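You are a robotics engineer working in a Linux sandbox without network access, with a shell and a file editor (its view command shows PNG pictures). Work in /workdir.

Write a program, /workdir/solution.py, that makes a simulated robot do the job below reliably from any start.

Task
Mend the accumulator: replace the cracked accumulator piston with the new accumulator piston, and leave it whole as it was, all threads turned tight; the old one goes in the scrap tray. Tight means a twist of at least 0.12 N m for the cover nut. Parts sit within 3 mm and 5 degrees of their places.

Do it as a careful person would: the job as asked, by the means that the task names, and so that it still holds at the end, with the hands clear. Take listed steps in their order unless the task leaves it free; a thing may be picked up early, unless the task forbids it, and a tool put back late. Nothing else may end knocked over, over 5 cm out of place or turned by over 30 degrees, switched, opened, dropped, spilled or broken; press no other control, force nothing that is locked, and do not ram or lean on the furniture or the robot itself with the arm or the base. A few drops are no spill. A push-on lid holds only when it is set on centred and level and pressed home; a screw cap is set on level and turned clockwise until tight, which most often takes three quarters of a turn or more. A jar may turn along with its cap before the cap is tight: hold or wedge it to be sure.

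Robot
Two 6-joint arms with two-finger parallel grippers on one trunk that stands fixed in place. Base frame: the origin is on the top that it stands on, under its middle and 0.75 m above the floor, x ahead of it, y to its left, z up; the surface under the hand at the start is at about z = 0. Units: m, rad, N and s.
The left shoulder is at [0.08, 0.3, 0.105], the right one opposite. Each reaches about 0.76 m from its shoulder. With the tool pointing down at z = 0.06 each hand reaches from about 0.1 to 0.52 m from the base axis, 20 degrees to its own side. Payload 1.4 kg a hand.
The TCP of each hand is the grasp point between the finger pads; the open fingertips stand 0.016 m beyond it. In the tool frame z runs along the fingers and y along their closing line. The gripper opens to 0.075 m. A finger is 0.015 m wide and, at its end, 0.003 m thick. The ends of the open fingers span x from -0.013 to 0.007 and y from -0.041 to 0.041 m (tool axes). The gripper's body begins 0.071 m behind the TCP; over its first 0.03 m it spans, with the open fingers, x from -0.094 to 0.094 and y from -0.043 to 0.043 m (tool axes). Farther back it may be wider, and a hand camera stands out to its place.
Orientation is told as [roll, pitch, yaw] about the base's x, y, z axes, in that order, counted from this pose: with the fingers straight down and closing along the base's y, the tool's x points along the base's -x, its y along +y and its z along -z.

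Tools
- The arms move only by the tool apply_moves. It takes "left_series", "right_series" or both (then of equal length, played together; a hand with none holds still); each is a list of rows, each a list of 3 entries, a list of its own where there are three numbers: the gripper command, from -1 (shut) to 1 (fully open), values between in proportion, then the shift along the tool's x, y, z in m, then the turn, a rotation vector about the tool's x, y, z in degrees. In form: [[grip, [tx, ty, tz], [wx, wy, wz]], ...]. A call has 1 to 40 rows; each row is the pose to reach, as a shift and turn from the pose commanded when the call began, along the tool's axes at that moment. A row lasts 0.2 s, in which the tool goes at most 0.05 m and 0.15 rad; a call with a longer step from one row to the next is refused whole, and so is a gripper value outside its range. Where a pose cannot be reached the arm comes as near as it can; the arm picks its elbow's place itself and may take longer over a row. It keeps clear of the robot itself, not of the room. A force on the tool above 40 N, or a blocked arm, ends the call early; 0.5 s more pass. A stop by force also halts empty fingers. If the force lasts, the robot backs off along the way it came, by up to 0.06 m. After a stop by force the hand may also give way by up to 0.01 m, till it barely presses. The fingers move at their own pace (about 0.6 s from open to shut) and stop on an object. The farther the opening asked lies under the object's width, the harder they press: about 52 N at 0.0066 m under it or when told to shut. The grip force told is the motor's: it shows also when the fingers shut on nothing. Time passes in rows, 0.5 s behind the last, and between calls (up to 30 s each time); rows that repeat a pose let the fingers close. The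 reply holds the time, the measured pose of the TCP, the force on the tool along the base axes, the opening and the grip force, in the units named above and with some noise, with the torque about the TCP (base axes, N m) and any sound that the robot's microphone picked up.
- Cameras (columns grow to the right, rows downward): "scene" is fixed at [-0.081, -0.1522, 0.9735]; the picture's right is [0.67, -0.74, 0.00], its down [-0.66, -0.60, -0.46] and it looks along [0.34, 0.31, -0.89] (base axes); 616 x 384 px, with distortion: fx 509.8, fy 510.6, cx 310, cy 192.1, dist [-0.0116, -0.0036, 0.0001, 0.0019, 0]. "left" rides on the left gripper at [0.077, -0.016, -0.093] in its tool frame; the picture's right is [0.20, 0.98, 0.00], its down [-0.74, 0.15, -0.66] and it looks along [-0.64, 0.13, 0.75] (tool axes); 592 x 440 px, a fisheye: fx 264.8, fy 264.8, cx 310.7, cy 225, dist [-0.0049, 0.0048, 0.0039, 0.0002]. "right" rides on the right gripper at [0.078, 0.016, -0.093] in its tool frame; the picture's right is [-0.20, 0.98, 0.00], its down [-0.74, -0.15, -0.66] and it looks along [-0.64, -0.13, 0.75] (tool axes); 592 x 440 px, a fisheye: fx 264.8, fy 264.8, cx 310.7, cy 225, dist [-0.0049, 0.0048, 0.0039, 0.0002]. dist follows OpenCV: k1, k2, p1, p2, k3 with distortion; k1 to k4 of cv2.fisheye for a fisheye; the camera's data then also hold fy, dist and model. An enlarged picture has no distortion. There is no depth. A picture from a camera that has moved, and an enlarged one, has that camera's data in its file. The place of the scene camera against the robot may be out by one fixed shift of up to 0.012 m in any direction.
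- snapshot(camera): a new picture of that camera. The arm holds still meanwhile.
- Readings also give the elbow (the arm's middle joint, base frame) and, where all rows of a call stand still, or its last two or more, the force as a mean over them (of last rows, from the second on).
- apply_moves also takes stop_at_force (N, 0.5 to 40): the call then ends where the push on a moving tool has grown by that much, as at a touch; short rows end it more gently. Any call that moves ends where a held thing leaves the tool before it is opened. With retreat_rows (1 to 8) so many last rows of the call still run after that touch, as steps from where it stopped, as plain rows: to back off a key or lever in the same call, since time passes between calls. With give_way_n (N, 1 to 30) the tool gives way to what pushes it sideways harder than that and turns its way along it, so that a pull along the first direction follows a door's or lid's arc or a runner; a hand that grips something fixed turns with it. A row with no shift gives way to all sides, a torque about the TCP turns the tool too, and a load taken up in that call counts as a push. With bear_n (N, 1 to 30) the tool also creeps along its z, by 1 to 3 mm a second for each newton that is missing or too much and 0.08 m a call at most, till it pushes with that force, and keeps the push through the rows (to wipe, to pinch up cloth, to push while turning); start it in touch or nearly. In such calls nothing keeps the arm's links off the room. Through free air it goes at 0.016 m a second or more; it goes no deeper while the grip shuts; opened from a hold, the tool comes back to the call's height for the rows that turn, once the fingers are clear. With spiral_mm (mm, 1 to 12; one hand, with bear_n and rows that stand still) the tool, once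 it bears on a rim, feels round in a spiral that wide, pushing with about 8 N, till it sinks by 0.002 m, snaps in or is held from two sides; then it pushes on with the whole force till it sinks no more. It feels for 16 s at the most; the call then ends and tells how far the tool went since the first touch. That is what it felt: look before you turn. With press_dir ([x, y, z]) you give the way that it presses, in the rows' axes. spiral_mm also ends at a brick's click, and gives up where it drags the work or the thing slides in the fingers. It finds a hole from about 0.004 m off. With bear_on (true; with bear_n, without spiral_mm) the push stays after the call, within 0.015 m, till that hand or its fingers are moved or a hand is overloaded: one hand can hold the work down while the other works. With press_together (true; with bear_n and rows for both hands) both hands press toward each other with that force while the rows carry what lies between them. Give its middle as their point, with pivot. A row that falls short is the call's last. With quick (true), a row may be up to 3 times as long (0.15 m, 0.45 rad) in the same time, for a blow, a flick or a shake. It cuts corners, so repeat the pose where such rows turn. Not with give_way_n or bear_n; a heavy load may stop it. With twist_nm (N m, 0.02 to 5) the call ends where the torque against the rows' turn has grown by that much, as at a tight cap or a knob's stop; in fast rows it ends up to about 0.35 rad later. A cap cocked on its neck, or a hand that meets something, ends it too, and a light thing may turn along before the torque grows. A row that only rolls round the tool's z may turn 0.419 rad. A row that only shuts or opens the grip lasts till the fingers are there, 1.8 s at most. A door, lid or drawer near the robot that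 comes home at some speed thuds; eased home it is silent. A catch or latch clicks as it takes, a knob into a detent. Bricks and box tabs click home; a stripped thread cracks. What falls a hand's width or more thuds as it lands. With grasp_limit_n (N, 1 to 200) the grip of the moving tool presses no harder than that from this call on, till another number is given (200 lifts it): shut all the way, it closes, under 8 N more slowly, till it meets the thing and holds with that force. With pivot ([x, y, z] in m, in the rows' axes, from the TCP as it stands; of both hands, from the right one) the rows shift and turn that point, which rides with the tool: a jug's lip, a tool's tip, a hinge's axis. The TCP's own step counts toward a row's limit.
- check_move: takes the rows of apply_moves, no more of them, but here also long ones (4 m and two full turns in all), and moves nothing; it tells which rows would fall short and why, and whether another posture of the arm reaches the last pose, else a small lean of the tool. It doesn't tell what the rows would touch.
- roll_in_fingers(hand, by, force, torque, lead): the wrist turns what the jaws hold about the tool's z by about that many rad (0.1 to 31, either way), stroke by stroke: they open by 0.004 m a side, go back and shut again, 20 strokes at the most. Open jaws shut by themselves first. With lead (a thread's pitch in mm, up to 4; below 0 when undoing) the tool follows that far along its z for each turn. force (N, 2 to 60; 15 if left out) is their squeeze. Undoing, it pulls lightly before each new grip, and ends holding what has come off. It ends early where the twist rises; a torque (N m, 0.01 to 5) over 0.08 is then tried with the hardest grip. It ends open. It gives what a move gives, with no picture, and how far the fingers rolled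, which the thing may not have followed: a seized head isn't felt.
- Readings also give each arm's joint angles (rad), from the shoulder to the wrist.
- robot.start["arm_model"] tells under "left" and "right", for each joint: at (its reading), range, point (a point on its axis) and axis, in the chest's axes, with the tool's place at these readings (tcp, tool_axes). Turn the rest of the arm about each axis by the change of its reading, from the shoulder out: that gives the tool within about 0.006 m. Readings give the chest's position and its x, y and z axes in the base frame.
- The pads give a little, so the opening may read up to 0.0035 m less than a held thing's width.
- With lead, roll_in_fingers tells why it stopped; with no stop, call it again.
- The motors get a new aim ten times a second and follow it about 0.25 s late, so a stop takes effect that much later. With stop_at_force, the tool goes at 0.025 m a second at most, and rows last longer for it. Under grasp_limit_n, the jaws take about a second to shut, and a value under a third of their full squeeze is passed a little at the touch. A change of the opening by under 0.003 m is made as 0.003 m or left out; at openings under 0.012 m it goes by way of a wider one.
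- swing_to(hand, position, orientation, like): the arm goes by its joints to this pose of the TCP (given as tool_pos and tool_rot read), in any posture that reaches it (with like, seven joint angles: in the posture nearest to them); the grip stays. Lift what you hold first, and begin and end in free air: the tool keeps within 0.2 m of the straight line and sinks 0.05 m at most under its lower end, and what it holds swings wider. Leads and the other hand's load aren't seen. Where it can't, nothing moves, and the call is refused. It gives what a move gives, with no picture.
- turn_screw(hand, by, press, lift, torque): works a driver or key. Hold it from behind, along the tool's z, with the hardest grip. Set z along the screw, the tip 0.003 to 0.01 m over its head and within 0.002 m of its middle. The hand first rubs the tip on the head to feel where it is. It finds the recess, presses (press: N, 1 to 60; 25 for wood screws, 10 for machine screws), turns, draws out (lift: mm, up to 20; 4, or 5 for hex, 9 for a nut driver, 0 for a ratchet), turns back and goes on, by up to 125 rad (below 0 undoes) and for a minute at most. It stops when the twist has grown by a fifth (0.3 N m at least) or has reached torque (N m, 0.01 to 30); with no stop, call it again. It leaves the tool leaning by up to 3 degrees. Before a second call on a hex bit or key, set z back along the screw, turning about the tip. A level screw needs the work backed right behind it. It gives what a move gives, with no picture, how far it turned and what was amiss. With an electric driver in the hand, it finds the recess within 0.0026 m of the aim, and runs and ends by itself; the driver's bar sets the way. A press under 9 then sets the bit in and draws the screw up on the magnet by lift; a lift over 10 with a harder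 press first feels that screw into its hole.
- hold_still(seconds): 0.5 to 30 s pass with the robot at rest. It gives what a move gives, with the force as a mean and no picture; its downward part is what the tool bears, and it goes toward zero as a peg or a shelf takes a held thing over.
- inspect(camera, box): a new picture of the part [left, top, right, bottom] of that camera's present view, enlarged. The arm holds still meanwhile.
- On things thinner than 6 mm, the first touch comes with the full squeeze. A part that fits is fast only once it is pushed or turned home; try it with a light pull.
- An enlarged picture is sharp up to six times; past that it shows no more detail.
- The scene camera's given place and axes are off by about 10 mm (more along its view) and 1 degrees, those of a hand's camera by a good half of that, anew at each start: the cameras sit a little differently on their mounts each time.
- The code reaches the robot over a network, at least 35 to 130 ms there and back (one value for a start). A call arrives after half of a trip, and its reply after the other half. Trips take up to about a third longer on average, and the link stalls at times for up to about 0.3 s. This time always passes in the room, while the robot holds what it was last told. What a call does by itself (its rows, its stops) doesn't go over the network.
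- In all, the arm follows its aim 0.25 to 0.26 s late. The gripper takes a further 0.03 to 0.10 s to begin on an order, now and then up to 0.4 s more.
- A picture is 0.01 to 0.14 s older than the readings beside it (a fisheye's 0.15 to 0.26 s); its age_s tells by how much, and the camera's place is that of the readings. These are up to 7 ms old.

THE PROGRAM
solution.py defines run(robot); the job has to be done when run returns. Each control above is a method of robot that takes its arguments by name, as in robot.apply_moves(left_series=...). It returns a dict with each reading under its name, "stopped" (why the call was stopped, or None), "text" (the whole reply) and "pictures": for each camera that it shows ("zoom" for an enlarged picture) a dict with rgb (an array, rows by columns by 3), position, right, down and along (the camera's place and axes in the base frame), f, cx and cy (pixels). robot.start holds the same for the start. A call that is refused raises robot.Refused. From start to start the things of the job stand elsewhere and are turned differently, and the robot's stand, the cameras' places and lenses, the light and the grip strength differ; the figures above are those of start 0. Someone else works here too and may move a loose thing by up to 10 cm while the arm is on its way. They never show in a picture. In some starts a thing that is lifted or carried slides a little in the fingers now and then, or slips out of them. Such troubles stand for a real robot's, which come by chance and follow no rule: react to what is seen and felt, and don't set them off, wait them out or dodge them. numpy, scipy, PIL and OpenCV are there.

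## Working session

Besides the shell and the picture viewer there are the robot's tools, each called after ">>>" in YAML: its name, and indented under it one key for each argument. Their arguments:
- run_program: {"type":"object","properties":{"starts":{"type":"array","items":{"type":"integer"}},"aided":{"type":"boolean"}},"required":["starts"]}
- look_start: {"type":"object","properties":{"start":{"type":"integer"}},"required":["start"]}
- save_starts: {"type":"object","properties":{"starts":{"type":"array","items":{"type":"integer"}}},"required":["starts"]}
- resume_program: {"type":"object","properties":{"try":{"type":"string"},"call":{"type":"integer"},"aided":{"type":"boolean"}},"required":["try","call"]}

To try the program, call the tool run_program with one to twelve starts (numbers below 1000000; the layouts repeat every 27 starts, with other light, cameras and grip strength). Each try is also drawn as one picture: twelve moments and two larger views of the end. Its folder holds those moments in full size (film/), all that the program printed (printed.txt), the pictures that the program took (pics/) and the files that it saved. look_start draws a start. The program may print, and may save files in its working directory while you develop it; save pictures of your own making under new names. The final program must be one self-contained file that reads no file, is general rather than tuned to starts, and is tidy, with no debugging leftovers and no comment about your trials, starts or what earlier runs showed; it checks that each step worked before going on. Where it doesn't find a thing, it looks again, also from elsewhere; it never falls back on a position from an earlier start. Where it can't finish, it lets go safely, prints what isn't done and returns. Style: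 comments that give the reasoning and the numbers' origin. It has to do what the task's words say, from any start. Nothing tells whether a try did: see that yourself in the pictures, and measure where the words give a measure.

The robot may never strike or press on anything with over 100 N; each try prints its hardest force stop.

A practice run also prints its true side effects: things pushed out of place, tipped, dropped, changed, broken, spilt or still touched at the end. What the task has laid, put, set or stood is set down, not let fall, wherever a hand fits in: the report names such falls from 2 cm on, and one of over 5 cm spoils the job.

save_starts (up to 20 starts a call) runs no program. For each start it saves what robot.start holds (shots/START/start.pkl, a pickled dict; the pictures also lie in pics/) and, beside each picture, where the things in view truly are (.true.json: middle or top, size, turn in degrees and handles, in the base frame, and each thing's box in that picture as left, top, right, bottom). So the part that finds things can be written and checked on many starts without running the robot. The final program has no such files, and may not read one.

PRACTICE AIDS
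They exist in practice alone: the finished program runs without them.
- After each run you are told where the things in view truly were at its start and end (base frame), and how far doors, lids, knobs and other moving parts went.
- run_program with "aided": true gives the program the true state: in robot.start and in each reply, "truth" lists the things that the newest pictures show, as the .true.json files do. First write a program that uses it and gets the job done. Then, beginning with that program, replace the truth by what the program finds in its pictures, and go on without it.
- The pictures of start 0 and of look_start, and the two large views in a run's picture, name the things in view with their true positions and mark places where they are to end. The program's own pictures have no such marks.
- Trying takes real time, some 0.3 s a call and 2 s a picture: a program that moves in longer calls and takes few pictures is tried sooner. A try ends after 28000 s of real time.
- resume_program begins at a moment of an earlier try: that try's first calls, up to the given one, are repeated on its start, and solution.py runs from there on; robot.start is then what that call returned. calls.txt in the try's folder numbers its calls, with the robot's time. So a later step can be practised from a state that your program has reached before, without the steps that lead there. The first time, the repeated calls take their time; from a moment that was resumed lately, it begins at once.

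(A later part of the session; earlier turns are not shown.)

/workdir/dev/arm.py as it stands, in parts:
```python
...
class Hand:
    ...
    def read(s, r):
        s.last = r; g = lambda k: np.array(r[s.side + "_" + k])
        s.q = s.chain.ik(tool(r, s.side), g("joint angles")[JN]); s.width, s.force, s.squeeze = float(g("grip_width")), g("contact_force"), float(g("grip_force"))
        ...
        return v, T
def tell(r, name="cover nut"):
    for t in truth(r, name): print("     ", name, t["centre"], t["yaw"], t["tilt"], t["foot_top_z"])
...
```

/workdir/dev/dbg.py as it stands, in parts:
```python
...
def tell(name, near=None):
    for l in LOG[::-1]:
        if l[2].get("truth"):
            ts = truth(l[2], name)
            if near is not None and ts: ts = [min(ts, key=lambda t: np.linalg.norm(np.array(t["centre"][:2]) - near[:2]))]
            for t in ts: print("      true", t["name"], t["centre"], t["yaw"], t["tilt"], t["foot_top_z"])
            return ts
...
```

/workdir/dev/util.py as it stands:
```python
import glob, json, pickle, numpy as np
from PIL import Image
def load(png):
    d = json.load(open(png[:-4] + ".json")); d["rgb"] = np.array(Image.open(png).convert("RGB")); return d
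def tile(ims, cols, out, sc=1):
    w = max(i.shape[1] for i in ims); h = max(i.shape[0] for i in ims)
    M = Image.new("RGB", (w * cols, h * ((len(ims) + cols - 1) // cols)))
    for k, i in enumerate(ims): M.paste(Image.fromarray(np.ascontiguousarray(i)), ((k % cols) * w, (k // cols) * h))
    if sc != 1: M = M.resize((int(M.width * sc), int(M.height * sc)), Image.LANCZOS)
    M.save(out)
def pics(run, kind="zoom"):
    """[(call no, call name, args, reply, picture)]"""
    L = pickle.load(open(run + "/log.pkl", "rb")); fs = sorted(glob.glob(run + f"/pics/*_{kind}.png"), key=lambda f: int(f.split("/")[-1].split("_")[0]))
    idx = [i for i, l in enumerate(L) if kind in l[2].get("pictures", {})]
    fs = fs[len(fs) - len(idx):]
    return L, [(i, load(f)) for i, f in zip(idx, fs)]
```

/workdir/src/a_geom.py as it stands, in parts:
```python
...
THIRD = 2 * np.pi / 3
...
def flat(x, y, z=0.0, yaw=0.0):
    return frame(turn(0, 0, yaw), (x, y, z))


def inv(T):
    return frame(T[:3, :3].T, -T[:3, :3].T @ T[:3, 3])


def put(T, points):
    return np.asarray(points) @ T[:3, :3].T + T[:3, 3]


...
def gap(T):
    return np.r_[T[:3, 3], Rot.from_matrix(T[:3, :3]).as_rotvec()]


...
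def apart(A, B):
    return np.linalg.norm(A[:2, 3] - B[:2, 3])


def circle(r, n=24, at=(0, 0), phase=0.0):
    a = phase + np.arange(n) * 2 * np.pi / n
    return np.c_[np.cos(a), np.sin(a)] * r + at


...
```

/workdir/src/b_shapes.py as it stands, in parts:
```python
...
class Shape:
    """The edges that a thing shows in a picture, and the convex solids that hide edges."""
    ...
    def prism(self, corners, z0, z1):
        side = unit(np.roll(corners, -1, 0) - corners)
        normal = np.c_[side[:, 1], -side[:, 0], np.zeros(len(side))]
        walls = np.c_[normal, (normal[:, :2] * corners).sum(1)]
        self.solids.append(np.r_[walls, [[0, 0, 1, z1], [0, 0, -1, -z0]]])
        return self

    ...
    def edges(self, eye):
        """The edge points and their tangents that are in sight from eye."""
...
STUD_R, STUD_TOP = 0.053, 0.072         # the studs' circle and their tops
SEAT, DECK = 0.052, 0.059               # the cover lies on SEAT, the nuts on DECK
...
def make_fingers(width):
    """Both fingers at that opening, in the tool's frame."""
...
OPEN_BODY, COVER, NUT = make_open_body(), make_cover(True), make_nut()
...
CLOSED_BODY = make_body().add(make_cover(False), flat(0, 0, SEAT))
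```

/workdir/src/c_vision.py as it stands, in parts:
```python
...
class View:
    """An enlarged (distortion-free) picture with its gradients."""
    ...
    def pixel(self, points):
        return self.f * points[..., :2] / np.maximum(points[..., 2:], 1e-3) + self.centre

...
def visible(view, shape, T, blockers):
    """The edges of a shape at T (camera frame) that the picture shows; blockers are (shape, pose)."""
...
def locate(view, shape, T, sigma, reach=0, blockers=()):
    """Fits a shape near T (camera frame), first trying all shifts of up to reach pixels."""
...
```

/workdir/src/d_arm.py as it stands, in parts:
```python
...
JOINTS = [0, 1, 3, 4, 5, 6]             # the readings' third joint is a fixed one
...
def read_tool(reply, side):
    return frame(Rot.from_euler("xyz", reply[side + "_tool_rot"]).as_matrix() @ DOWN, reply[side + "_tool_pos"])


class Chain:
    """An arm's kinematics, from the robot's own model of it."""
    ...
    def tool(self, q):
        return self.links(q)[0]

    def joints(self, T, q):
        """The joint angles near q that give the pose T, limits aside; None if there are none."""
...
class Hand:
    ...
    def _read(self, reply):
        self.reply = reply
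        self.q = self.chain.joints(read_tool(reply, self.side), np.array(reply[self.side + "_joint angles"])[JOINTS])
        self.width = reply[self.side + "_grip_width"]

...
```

```bash
cd /workdir; cut -c1-170 runs/016_start6/printed.txt | head -95
```

```text
12 set t 467.7 p [249.5 209.4  27.2] rot [  0.    0.8 -29.7] F [0.2, -2.7, 8.7] Mz 0.02 w 0.0373 53.3
SPRING
26 shut t 483.9 p [236.5  78.7  73.7] rot [ -0.3  -0.5 -51.2] F [0.3, -1.7, 0.5] Mz -0.02 w 0.0234 11.2
   held [2.2, 0.0, 27.7, -0.5, 0.4, -51.2]
   held q 0.62 [2.1, -0.3, 27.6, -1.2, 1.2, -51.2]
      true narrow spring [0.235, 0.081, 0.102] -90.0 0 [0.087, 0.117]
30 set t 491.2 p [349.6 119.1  28. ] rot [ -0.1  -0.3 -32. ] F [1.1, 0.4, 4.2] Mz -0.01 w 0.0234 10.3
OLD
44 shut t 505.9 p [234.3  79.4  72.3] rot [ -0.1 -11.7 -51.8] F [2.9, -2.0, 1.0] Mz 0.06 w 0.0147 53.2
   held [9.1, 0.0, 43.4, -5.4, 10.9, -51.6]
   held q 0.83 [8.5, -0.1, 43.4, -5.4, 11.1, -51.6]
      true cracked accumulator piston [0.233, 0.082, 0.089] -90.0 0 [0.067, 0.112]
48 set t 513.6 p [214.7 -79.2  50.4] rot [  0.1 -10.8 -67.8] F [-1.1, -2.5, 8.0] Mz 0.04 w 0.0147 53.3
      true cracked accumulator piston [0.214, -0.08, 0.026] -107.0 0 [0.004, 0.048]
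      true wide spring [0.235, 0.08, 0.029] -90.0 0 [0.018, 0.04]
      true narrow spring [0.348, 0.125, 0.015] -67.0 0 [0.0, 0.03]
NEW
   spot q 0.85 [347.3, -30.1, 1.0, -0.2, 0.2, -0.0]
   spot q 0.85 [346.7, -28.6, 0.5, 0.0, 0.4, -0.0]
66 shut t 532.0 p [347.4 -30.5  43.5] rot [ -0.2 -11.9 -48.6] F [2.0, -3.0, 1.2] Mz 0.07 w 0.0147 52.6
   held [10.7, 0.0, 41.7, -5.1, 11.4, -48.5]
      true new accumulator piston [0.345, -0.029, 0.022] -149.0 0 [0.0, 0.044]
   held q 0.85 [9.9, -0.1, 41.6, -5.1, 11.4, -48.5]
   off [ 0.6 -1.3 -0.4] q 0.86 shift [ 0.6 -0.5 -0.2]
   held q 0.84 [10.7, -0.1, 44.8, -5.1, 11.1, -48.5]
   off [-0.  -1.7 -4.8] q 0.86 shift [-0.7  0.1  0.2]
   held q 0.84 [10.5, -0.1, 45.2, -5.1, 11.1, -48.5]
   off [ 1.  -0.4 -2.7] q 0.86 shift [ 0.9  0.7 -0.1]
   held q 0.85 [10.3, -0.0, 45.4, -5.0, 11.0, -48.5]
   off [-0.4 -1.1 -3.3] q 0.86 shift [-0.4 -0.3 -0.1]
      true new accumulator piston [0.235, 0.079, 0.075] -153.0 1 [0.053, 0.098]
81 down t 546.1 p [236.   78.1  89.5] rot [  0.  -10.4 -51.7] F [-0.2, -0.2, 1.3] Mz 0.02 w 0.0146 53.1
      part at [234.8, 79.7, 43.0, 1.1, 0.8, -3.1]
      true new accumulator piston [0.235, 0.079, 0.065] -153.0 1 [0.043, 0.088]
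83 down t 547.9 p [236.   78.3  79.6] rot [  0.2 -10.2 -51.8] F [-0.4, -0.3, 1.8] Mz 0.0 w 0.0146 53.0
      part at [234.8, 80.1, 33.1, 1.4, 0.8, -3.1]
      true new accumulator piston [0.235, 0.079, 0.056] -153.0 2 [0.033, 0.078]
85 down t 549.7 p [235.9  77.9  74.1] rot [  0.3 -10.2 -51.8] F [1.7, -2.0, 7.5] Mz 0.0 w 0.0146 52.9
      part at [234.7, 79.7, 27.7, 1.4, 0.8, -3.1]
      true new accumulator piston [0.235, 0.079, 0.05] -153.0 2 [0.028, 0.073]
87 down t 551.1 p [235.7  77.6  74.4] rot [  0.3 -10.1 -51.8] F [0.8, -0.7, 6.4] Mz -0.01 w 0.0146 53.7
      part at [234.5, 79.4, 27.9, 1.5, 0.8, -3.1]
      true new accumulator piston [0.235, 0.079, 0.05] -153.0 2 [0.028, 0.073]
      true new accumulator piston [0.235, 0.08, 0.05] -153.0 0 [0.028, 0.072]
SPRING BACK
   spot q 0.84 [349.9, 119.1, -0.8, 0.1, -0.2, 0.0]
   spot q 0.81 [349.8, 120.6, -1.4, 0.4, 0.1, 0.0]
104 shut t 568.8 p [351.1 119.6  26.2] rot [  0.1  -0.4 -31.8] F [6.0, -3.2, 0.1] Mz 0.0 w 0.0232 13.2
   held [1.9, 0.0, 27.6, -0.4, 0.6, -31.8]
      true narrow spring [0.349, 0.124, 0.015] -66.0 0 [0.0, 0.03]
   held q 0.62 [2.3, -0.5, 28.2, -0.3, 0.3, -31.8]
   off [ 0.4 -0.7 -1.5] q 0.87 shift [ 1.6  0.2 -0.8]
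   held q 0.62 [2.4, -0.7, 28.2, -0.1, 0.4, -31.8]
   off [-0.3 -1.2  1. ] q 0.87 shift [-0.9 -0.   0.5]
   held q 0.65 [1.8, -0.5, 28.4, 0.4, 0.9, -31.8]
   off [-0.5  0.3  0.4] q 0.87 shift [ 1.6 -0.5 -0.1]
      true narrow spring [0.235, 0.08, 0.095] -86.0 0 [0.08, 0.11]
116 down t 580.4 p [238.1  78.3  95.1] rot [  0.   -0.1 -51.6] F [0.0, -1.0, 2.9] Mz 0.02 w 0.0232 13.3
      part at [236.6, 79.3, 66.7, -0.0, 0.9, -19.8]
      true narrow spring [0.236, 0.079, 0.086] -86.0 1 [0.071, 0.101]
118 down t 582.2 p [236.9  78.8  85.1] rot [ -0.1  -0.1 -51.6] F [0.4, 0.9, 1.5] Mz 0.03 w 0.0232 13.3
      part at [235.4, 79.8, 56.7, -0.1, 1.0, -19.8]
      true narrow spring [0.236, 0.079, 0.076] -86.0 1 [0.06, 0.091]
120 down t 584.0 p [236.7  78.   74.4] rot [ -0.1  -0.1 -51.7] F [0.2, -1.4, 4.2] Mz 0.01 w 0.023 13.1
      part at [235.2, 79.0, 46.0, -0.2, 0.9, -19.9]
      true narrow spring [0.236, 0.079, 0.061] -85.0 0 [0.046, 0.076]
      true narrow spring [0.236, 0.079, 0.061] -85.0 0 [0.046, 0.076]
COVER BACK
   spot q 0.52 [255.8, 208.1, 3.2, -0.3, 1.6, 0.2]
   spot q 0.55 [260.3, 209.5, 6.6, -0.5, 1.4, -1.1]
137 shut t 600.9 p [262.2 207.5  35.8] rot [ -0.2  -0.8 -30.1] F [0.5, 1.7, -2.4] Mz -0.08 w 0.0 37.5
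   held [3.0, 0.0, 29.1, 0.4, 1.9, -29.0]
      true accumulator cover [0.23, 0.286, 0.015] -86.0 0 [0.0, 0.03]
   held q 0.51 [3.3, -0.7, 29.0, 0.6, 2.3, -28.9]
   off [-1.7 -1.9 -0.2] q 0.88 shift [-0.9 -0.9 -0.4]
   held q 0.49 [3.8, -0.8, 29.0, 1.2, 3.0, -29.9]
   off [-0.2  0.2 -0.3] q 0.87 shift [ 1.3  1.  -0. ]
      true accumulator cover [0.23, 0.286, 0.015] -86.0 0 [0.0, 0.03]
146 down t 609.9 p [239.3  79.3  99.6] rot [  1.3  -1.4 -28.7] F [-0.3, -0.8, 2.7] Mz 0.01 w 0.0 38.3
      part at [236.6, 80.7, 70.6, 0.1, 1.3, 1.2]
q 0.88 shift [-1.5 -0.7  0.6]
      true accumulator cover [0.23, 0.286, 0.015] -86.0 0 [0.0, 0.03]
148 down t 611.5 p [238.6  78.   93.7] rot [  1.3  -1.4 -28.9] F [-0.6, -0.8, 4.9] Mz 0.01 w 0.0 38.2
      part at [235.8, 79.4, 64.6, 0.1, 1.4, 1.0]
q 0.87 shift [-0.1 -0.3 -0.3]
      true accumulator cover [0.23, 0.286, 0.015] -86.0 0 [0.0, 0.03]
150 down t 613.9 p [238.7  77.5  92. ] rot [  1.   -2.2 -28.9] F [1.5, -4.1, 17.6] Mz 0.0 w 0.0 38.0
      part at [236.2, 78.6, 62.9, -0.6, 0.8, 1.0]
q 0.87 shift [-0.   0.2  0.6]
      true accumulator cover [0.23, 0.286, 0.015] -86.0 0 [0.0, 0.03]
      true accumulator cover [0.23, 0.286, 0.015] -86.0 0 [0.0, 0.03]
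NUT BACK
   spot q 0.87 [339.1, 195.7, 2.0, 0.1, 0.4, 35.2]
   spot q 0.84 [341.0, 195.4, 2.3, 0.1, 0.8, 34.3]
167 shut t 630.8 p [338.  196.8  24.5] rot [  0.9   0.6 -25.5] F [-0.3, 0.1, 8.3] Mz 0.06 w 0.0174 52.8
```

View /workdir/runs/016_start6/film.png

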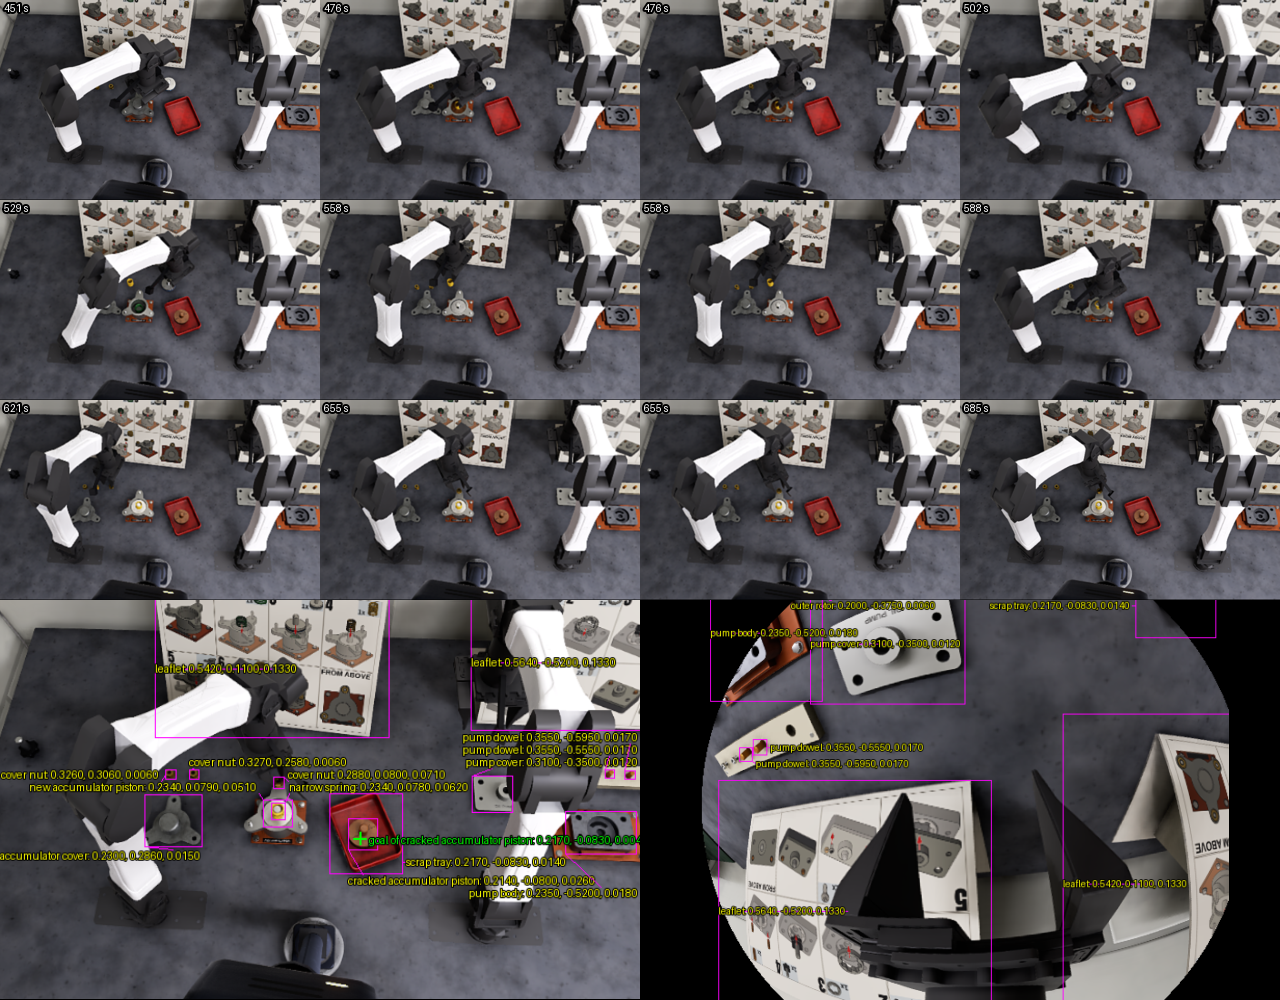

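```bash
cd /workdir && cat > dev/lib.py <<'E'
import sys, glob; sys.path.insert(0,'/workdir/dev')
from util import *
for f in sorted(glob.glob('/workdir/src/[a-d]_*.py')): exec(open(f).read())
np.set_printoptions(precision=4, suppress=True, linewidth=170)
def mm(T): return (T[:3, 3] * 1000).round(1).tolist() + np.degrees(gap(T)[3:]).round(1).tolist()
def draw(view, items, scale=1.5, crop=None):
    im = cv2.resize(view.rgb, None, fx=scale, fy=scale, interpolation=cv2.INTER_CUBIC)
    for shape, T, col in items:
        P, D = shape.edges(inv(T)[:3, 3])
        for u in view.pixel(put(T, P)):
            if np.abs(u).max() < 5000: cv2.circle(im, tuple((((u + .5) * scale - .5) * 16).astype(int).tolist()), 14, col, -1, cv2.LINE_AA, 4)
    if crop is not None:
        u, r = (np.array(crop[0]) * scale).astype(int), int(crop[1] * scale); im = np.pad(im, ((r, r), (r, r), (0, 0)))[u[1]:u[1] + 2 * r, u[0]:u[0] + 2 * r]
    return im
def last_reading(L, i, side='left'):
    while side + '_tool_pos' not in L[i][2]: i -= 1
    return L[i][2]
def chain_of(start, side='left'): return Chain(pickle.load(open(f'/workdir/shots/{start}/start.pkl','rb')), side)
def pose_at(ch, L, i, offset, side='left'):
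    r = last_reading(L, i, side); return ch.tool(ch.joints(read_tool(r, side), np.array(r[side + '_joint angles'])[JOINTS]) + offset), r[side + '_grip_width']
E
cat > dev/m5.py <<'E'
exec(open('/workdir/dev/lib.py').read())
hd,A=pickle.load(open('runs/011_start6/ck_a.pkl','rb')); ch=chain_of(6); M=hd['mount']
S=[]
for run,sel in (('runs/010_start6',range(4,10)),('runs/011_start6',range(0,40))):
    L,P=pics(run)
    for k in sel:
        if k>=len(P): break
        i,p=P[k]; v=View(p); T,w=pose_at(ch,L,i,hd['dq']); fg=(make_fingers(w),inv(M))
        if apart(T,A)>0.07: continue
        Tc,q=locate(v,CLOSED_BODY,inv(T@M)@A,(.004,.004,.004,.02,.02,.02),20,[fg])
        for t in L[i][2]['truth']:
            if t['name']=='cover nut' and t['yaw']==-90 and t['foot_top_z'][0]==0.059:
                a=np.arctan2(t['centre'][1]-A[1,3],t['centre'][0]-A[0,3]); kk=np.round(a/THIRD)
                N=Tc@flat(0,0,0,kk*THIRD)@flat(STUD_R,0,DECK,np.pi/6); bl=[fg,(CLOSED_BODY,Tc)]
                if len(visible(v,NUT,N,[fg,(Shape().prism(circle(.019),.059,.082),Tc)])[0])>80 and q>0.78: S.append((v,N,fg,run,i))
print(len(S))
ims=[]
for v,N,fg,run,i in S:
    T,q=locate(v,NUT,N,(.004,.004,.004,.01,.01,.1),0,[fg]); d=inv(N)@T
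    print(run,i,'%.2f'%q,mm(d),'depth %.1f'%((np.linalg.norm(T[:3,3])-np.linalg.norm(N[:3,3]))*1e3),np.linalg.norm(N[:3,3]).round(3))
    ims.append(draw(v,[(NUT,N,(255,0,0))],4,(v.pixel(put(N,[0,0,.005])),50)))
pickle.dump([(dict(rgb=v.rgb,f=v.f,cx=v.centre[0],cy=v.centre[1],right=[1,0,0],down=[0,1,0],along=[0,0,1],position=[0,0,0]),N,fg[1]) for v,N,fg,_,_ in S],open('v/nuts.pkl','wb'))
tile(ims[:4]+ims[-8:],4,'v/a.png')
E
python3 dev/m5.py
```

```text
20
runs/010_start6 16 0.67 [-0.1, 0.0, 0.2, 0.0, 0.0, 2.6] depth -0.1 0.155
runs/010_start6 16 0.63 [0.0, 0.1, 0.0, 0.0, -0.0, 1.5] depth 0.0 0.191
runs/010_start6 16 0.72 [-0.2, 0.2, 0.2, 0.1, 0.0, 2.8] depth -0.3 0.216
runs/010_start6 21 0.70 [-0.4, -0.1, -0.0, 0.0, -0.0, 0.6] depth 0.3 0.141
runs/010_start6 35 0.62 [0.3, 0.3, -0.3, 0.0, -0.0, 1.0] depth 0.5 0.184
runs/010_start6 42 0.61 [0.2, 0.2, -0.2, 0.1, 0.0, -1.6] depth 0.3 0.181
runs/010_start6 49 0.61 [0.0, 0.1, -0.1, 0.0, -0.0, -1.1] depth 0.1 0.181
runs/011_start6 13 0.65 [-0.2, -0.2, 0.7, -0.1, 0.0, 1.3] depth -0.8 0.17
runs/011_start6 13 0.69 [-1.0, 0.4, 1.0, 0.0, -0.0, -0.3] depth -1.5 0.217
runs/011_start6 25 0.63 [-1.3, 0.5, 0.7, -0.0, 0.0, 0.9] depth -1.6 0.207
runs/011_start6 31 0.65 [-1.2, 0.5, 0.6, -0.0, 0.0, 1.0] depth -1.4 0.206
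runs/011_start6 37 0.67 [-0.7, 0.2, 0.4, -0.0, 0.0, 1.2] depth -0.8 0.207
runs/011_start6 49 0.67 [-0.4, 0.1, -0.0, 0.0, 0.0, 0.2] depth -0.3 0.208
runs/011_start6 55 0.67 [-0.5, 0.2, 0.1, -0.0, 0.0, 0.4] depth -0.5 0.207
runs/011_start6 61 0.70 [-0.6, 0.2, 0.2, 0.0, -0.0, 1.9] depth -0.6 0.207
runs/011_start6 67 0.67 [-0.7, 0.3, 0.3, -0.0, 0.0, -0.0] depth -0.8 0.208
runs/011_start6 74 0.68 [-0.7, 0.2, 0.3, 0.0, 0.0, 1.1] depth -0.8 0.209
runs/011_start6 81 0.67 [-0.5, 0.2, 0.1, -0.0, 0.0, 1.0] depth -0.5 0.209
runs/011_start6 88 0.67 [-0.6, 0.2, 0.2, -0.0, 0.0, 1.1] depth -0.6 0.21
runs/011_start6 106 0.66 [0.4, -0.3, -0.6, 0.1, -0.0, -1.4] depth 0.8 0.162
```

View /workdir/v/a.png

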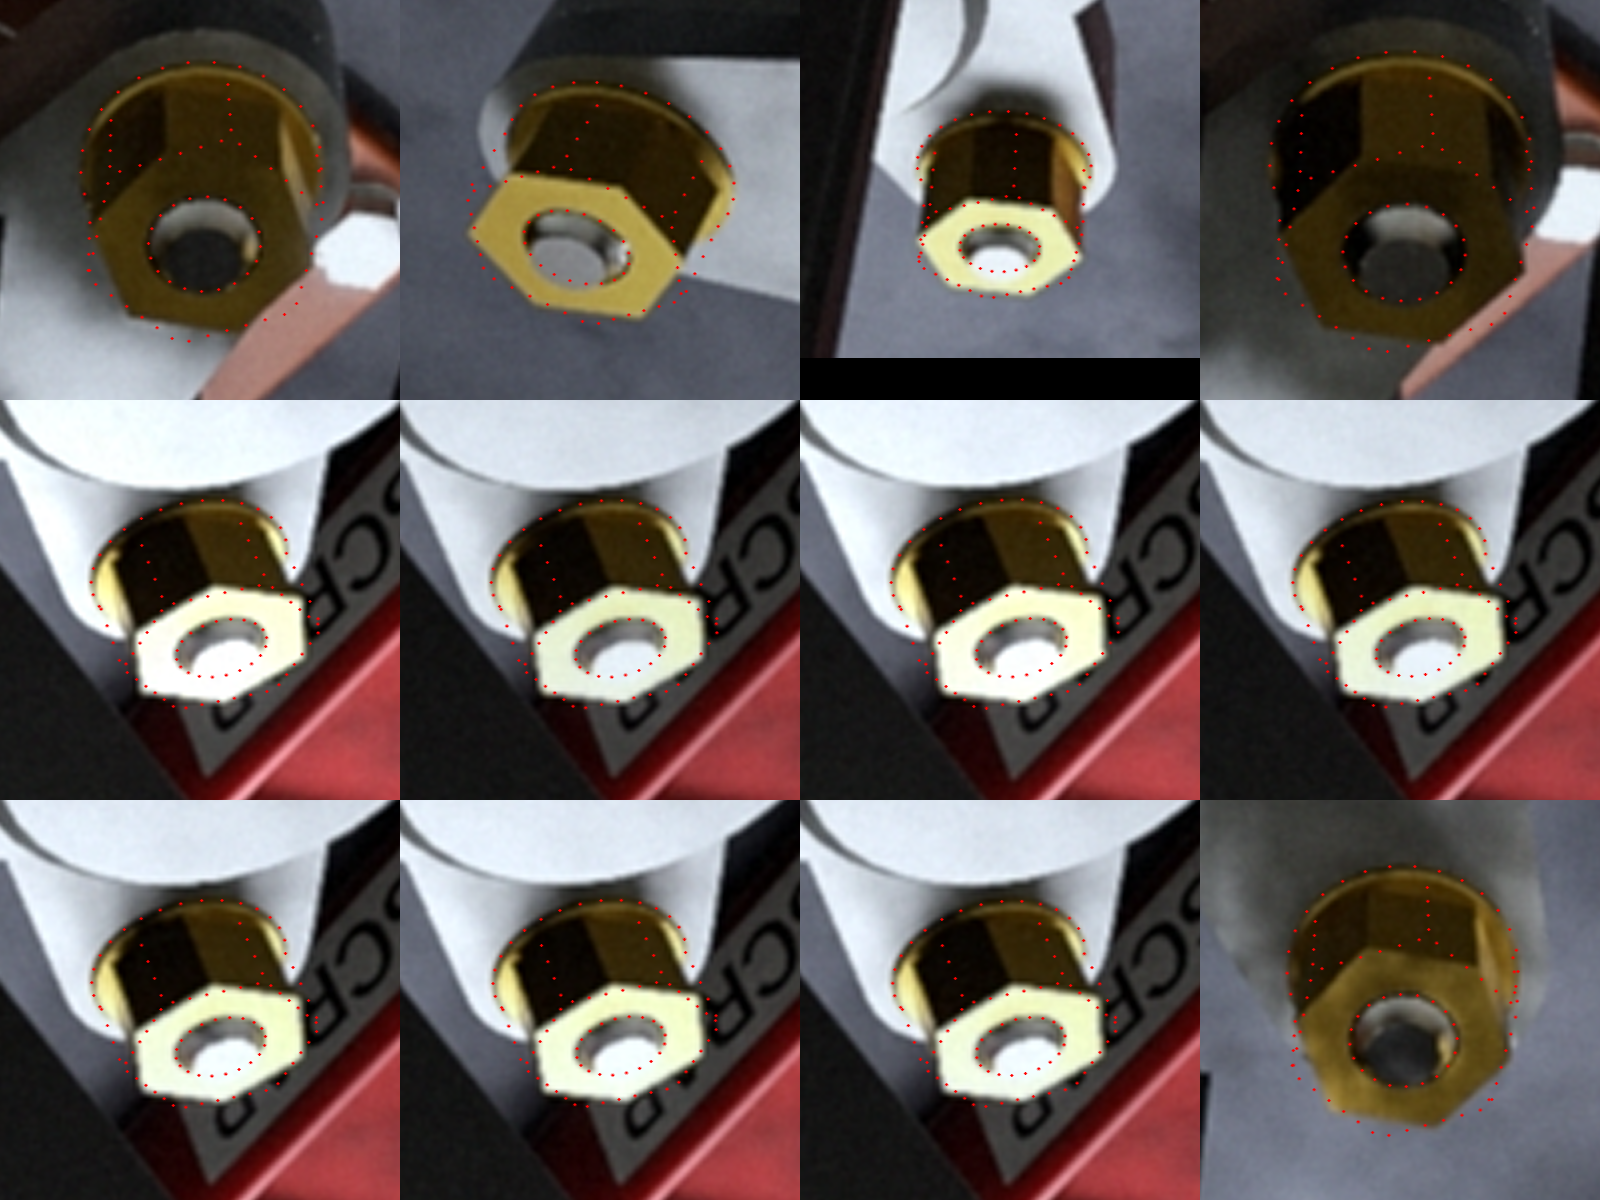

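```bash
cd /workdir && ls && ls src dev && cat mk2.sh && cat src/a_geom.py src/b_shapes.py
```

```text
dev
kin.py
mk.sh
mk2.sh
mont.py
pics
runs
shots
solution.py
src
start0
summ.py
v
dev:
arm.py
base.py
bundle.py
dbg.py
e1.py
e10.py
e11.py
e12.py
e2.py
e3.py
e4.py
e5.py
e6.py
e7.py
e8.py
e9.py
f0.py
f1.py
f2.py
he.py
id1.py
id2.py
k3.py
kin2.py
lib.py
m1.py
m1b.py
m2.py
m3.py
m4.py
m5.py
shapes.py
util.py
vis.py

src:
a_geom.py
b_shapes.py
c_vision.py
d_arm.py
#!/bin/bash
# mk2.sh exp.py [checkpoint.pkl]
cd /workdir; { cat src/[a-d]_*.py dev/dbg.py
if [ -n "$2" ]; then python3 -c "import base64,zlib,sys;print('BLOB =',repr(base64.b64encode(zlib.compress(open(sys.argv[1],'rb').read())).decode()))" "$2"; fi
cat "$1"; } > solution.py; python3 -c "import ast;ast.parse(open('solution.py').read())"
import re

import cv2
import numpy as np
from scipy.spatial import ConvexHull
from scipy.spatial.transform import Rotation as Rot

# ---------------------------------------------------------------- poses (4 x 4, m and rad)

DOWN = np.diag([-1.0, 1.0, -1.0])       # the tool's axes with the fingers straight down
THIRD = 2 * np.pi / 3


def frame(R=np.eye(3), p=(0, 0, 0)):
    T = np.eye(4)
    T[:3, :3], T[:3, 3] = R, p
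    return T


def turn(x, y, z):
    return Rot.from_rotvec([x, y, z]).as_matrix()


def flat(x, y, z=0.0, yaw=0.0):
    return frame(turn(0, 0, yaw), (x, y, z))


def inv(T):
    return frame(T[:3, :3].T, -T[:3, :3].T @ T[:3, 3])


def put(T, points):
    return np.asarray(points) @ T[:3, :3].T + T[:3, 3]


def step(x):
    """The pose of a shift and a rotation vector; gap() is its inverse."""
    return frame(turn(*x[3:]), x[:3])


def gap(T):
    return np.r_[T[:3, 3], Rot.from_matrix(T[:3, :3]).as_rotvec()]


def unit(v):
    return v / np.maximum(np.linalg.norm(v, axis=-1, keepdims=True), 1e-12)


def wrap(angle, period=2 * np.pi):
    return (angle + period / 2) % period - period / 2


def raised(T, dz):
    return flat(0, 0, dz) @ T


def yaw_of(T):
    return np.arctan2(T[1, 0] - T[0, 1], T[0, 0] + T[1, 1])


def heading(T):
    """Where a hand faces: its camera looks that way and the fingers widen toward it."""
    return yaw_of(T @ frame(DOWN))


def stance(p, yaw, lean=0.0):
    """A hand at p, facing yaw, with the fingers leaning forward from straight down."""
    return frame(turn(0, 0, yaw) @ turn(0, -lean, 0) @ DOWN, p)


def apart(A, B):
    return np.linalg.norm(A[:2, 3] - B[:2, 3])


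def circle(r, n=24, at=(0, 0), phase=0.0):
    a = phase + np.arange(n) * 2 * np.pi / n
    return np.c_[np.cos(a), np.sin(a)] * r + at


def box(x0, x1, y0, y1):
    return np.array([(x0, y0), (x1, y0), (x1, y1), (x0, y1)])


# ---------------------------------------------------------------- outline models


class Shape:
    """The edges that a thing shows in a picture, and the convex solids that hide edges."""

    def __init__(self):
        self.points, self.tangents = np.zeros((0, 3)), np.zeros((0, 3))
        self.solids, self.rods = [], []

    def _mark(self, points, tangents):
        self.points, self.tangents = np.r_[self.points, points], np.r_[self.tangents, tangents]
        return self

    def line(self, a, b, n):
        a, b = np.array(a, float), np.array(b, float)
        return self._mark(a + (b - a) * ((np.arange(n) + 0.5) / n)[:, None], np.tile(unit(b - a), (n, 1)))

    def loop(self, corners, z, pitch):
        for a, b in zip(corners, np.roll(corners, 1, 0)):
            self.line(np.r_[a, z], np.r_[b, z], max(2, int(np.linalg.norm(b - a) / pitch)))
        return self

    def arc(self, r, z, n, at=(0, 0), span=(0, 2 * np.pi)):
        a = span[0] + (np.arange(n) + 0.5) / n * (span[1] - span[0])
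        return self._mark(np.c_[r * np.cos(a) + at[0], r * np.sin(a) + at[1], np.full(n, z)],
                          np.c_[-np.sin(a), np.cos(a), np.zeros(n)])

    def prism(self, corners, z0, z1):
        side = unit(np.roll(corners, -1, 0) - corners)
        normal = np.c_[side[:, 1], -side[:, 0], np.zeros(len(side))]
        walls = np.c_[normal, (normal[:, :2] * corners).sum(1)]
        self.solids.append(np.r_[walls, [[0, 0, 1, z1], [0, 0, -1, -z0]]])
        return self

    def hull(self, points):
        self.solids.append(np.unique(ConvexHull(points).equations.round(7), axis=0) * [1, 1, 1, -1])
        return self

    def rod(self, r, z0, z1, n, at=(0, 0)):
        """An upright cylinder, whose two side edges depend on where it is seen from."""
        self.rods.append((np.array(at), r, z0, z1, n))
        return self.prism(circle(r, 20, at), z0, z1)

    def add(self, other, T=np.eye(4), edges=True):
        if edges:
            self._mark(put(T, other.points), other.tangents @ T[:3, :3].T)
            self.rods += [(put(T, np.r_[c, 0])[:2], r, z0 + T[2, 3], z1 + T[2, 3], n)
                          for c, r, z0, z1, n in other.rods]
        for planes in other.solids:
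            normal = planes[:, :3] @ T[:3, :3].T
            self.solids.append(np.c_[normal, planes[:, 3] + normal @ T[:3, 3]])
        return self

    def edges(self, eye):
        """The edge points and their tangents that are in sight from eye."""
        sides = Shape()._mark(self.points, self.tangents)
        for c, r, z0, z1, n in self.rods:
            d = eye[:2] - c
            half = np.arccos(min(1, r / max(np.linalg.norm(d), 1e-6)))
            for a in np.arctan2(d[1], d[0]) + np.array([half, -half]):
                xy = c + r * np.array([np.cos(a), np.sin(a)])
                sides.line(np.r_[xy, z0], np.r_[xy, z1], n)
        seen = ~self.hides(eye, sides.points)
        return sides.points[seen], sides.tangents[seen]

    def hides(self, eye, points, grow=-0.0002):
        """Which rays from eye to the points pass through a solid, grown by so much."""
        hidden = np.zeros(len(points), bool)
        for planes in self.solids:
            rate = (points - eye) @ planes[:, :3].T
            t = (planes[:, 3] + grow - planes[:, :3] @ eye) / np.where(np.abs(rate) < 1e-12, 1e-12, rate)
            enter, leave = np.where(rate < 0, t, 0).max(1), np.where(rate >= 0, t, 1).min(1)
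            hidden |= np.maximum(enter, 0) < np.minimum(leave, 1)
        return hidden


# The parts' sizes were measured from hand-camera pictures. The accumulator's frame has its origin
# on the table under the bore, and x toward the stud opposite the label. Each loose part has its
# origin in the middle of its foot.
STUD_R, STUD_TOP = 0.053, 0.072         # the studs' circle and their tops
SEAT, DECK = 0.052, 0.059               # the cover lies on SEAT, the nuts on DECK
PISTON_Z, SPRING_Z = 0.028, 0.046       # the feet of the fitted piston and of the spring on it
TRAY_FLOOR = 0.004


def lobed(shape, z0, z1):
    """Adds the three-eared plate that body and cover have in common."""
    a = np.linspace(-1.41, 1.41, 9)
    tip, root = np.c_[STUD_R + 0.012 * np.cos(a), 0.012 * np.sin(a)], np.array([0.0326, 0.0153])
    ear = Shape().prism(np.r_[[root * [1, -1]], tip, [root]], z0, z1)
    for z in (z0, z1):
        ear.line(np.r_[root * [1, -1], z], np.r_[tip[0], z], 10).line(np.r_[root, z], np.r_[tip[-1], z], 10)
        ear.arc(0.012, z, 14, (STUD_R, 0), (a[0], a[-1]))
        if z == z1 or z == 0:
            ear.arc(0.036, z, 16, span=(0.44, THIRD - 0.44))
    for k in range(3):
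        shape.add(ear, flat(0, 0, 0, k * THIRD))
    return shape.prism(circle(0.036), z0, z1)


def make_body():
    plate = box(-0.045, 0.045, -0.05, 0.05)
    shape = Shape().prism(plate, 0, 0.0049).loop(plate, 0.0049, 0.004).prism(circle(0.036), 0, SEAT)
    shape.loop(box(-0.0438, -0.0351, -0.028, 0.028), 0.0061, 0.0025)        # the label
    for bolt in box(-0.036, 0.036, -0.041, 0.041):
        shape.arc(0.0065, 0.0068, 12, bolt).prism(circle(0.0048, 8, bolt), 0, 0.0105)
    for c in circle(STUD_R, 3):
        shape.arc(0.003, STUD_TOP, 12, c)
    return lobed(shape, 0.042, SEAT)


def make_open_body():
    shape = make_body().arc(0.0294, SEAT, 60)                               # the bore's chamfer
    for c in circle(STUD_R, 3):
        shape.rod(0.004, SEAT, STUD_TOP - 0.001, 6, c)
    return shape


def make_cover(holes):
    shape = lobed(Shape(), 0, 0.007).rod(0.019, 0.007, 0.028, 6).prism(circle(0.017), 0.02, 0.030)
    for c in circle(STUD_R, 3) if holes else ():
        shape.arc(0.0046, 0.007, 16, c)
    return shape.arc(0.017, 0.030, 40).arc(0.019, 0.028, 30).arc(0.019, 0.0071, 30)


def make_nut():
    corners = circle(0.0093, 6)
    shape = Shape().prism(corners, 0, 0.0109).loop(corners, 0.0109, 0.0015)
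    for c in corners:
        shape.line(np.r_[c, 0.002], np.r_[c, 0.0109], 4)
    return shape.arc(0.0095, 0.0003, 30).arc(0.0042, 0.0109, 20)


def make_piston():
    shape = Shape().rod(0.0275, 0, 0.018, 4).arc(0.0275, 0.018, 70).arc(0.0275, 0.001, 30)
    shape.rod(0.008, 0.018, 0.042, 10).prism(circle(0.006), 0.04, 0.044)
    return shape.arc(0.008, 0.042, 20).arc(0.006, 0.044, 20)


def make_spring():
    shape = Shape().rod(0.0118, 0.001, 0.028, 14)
    return shape.arc(0.0119, 0.028, 36).arc(0.009, 0.028, 28).arc(0.0119, 0.0015, 30)


def make_fingers(width):
    """Both fingers at that opening, in the tool's frame."""
    shape = Shape()
    for side in (1, -1):
        def corner(x, y, z):
            return np.array([x, side * (width / 2 + y), z])

        def part(p, q, u0, u1, n):
            shape.line(p + (q - p) * u0, p + (q - p) * u1, n)

        near, far = corner(0.0066, -0.0002, 0.016), corner(-0.0065, -0.0002, 0.016)
        slope, root = corner(-0.0377, 0.0012, -0.020), corner(0.0075, 0.002, -0.06)
        tip, knee = corner(0.0066, 0.0027, 0.016), corner(0.0061, 0.0077, -0.0101)
        shoulder = corner(0.0063, 0.020, -0.040)
        part(near, far, 0.15, 0.8, 8)
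        part(far, slope, 0.08, 1, 22)
        part(tip, knee, 0.1, 0.95, 14)
        part(knee, shoulder, 0.05, 1, 22)
        part(near, tip, 0.3, 0.7, 2)
        shape.hull([near, far, 2 * slope - far, root, tip, knee, corner(-0.0065, 0.002, 0.016),
                    corner(-0.06, 0.005, -0.056), corner(0.006, 0.0077, -0.06)])
        shape.hull([knee, knee + 1.7 * (shoulder - knee), root, corner(0.006, 0.002, -0.01),
                    corner(-0.04, 0.003, -0.06), corner(-0.04, 0.025, -0.06)])
    return shape


OPEN_BODY, COVER, NUT = make_open_body(), make_cover(True), make_nut()
PISTON, SPRING = make_piston(), make_spring()
CLOSED_BODY = make_body().add(make_cover(False), flat(0, 0, SEAT))
```

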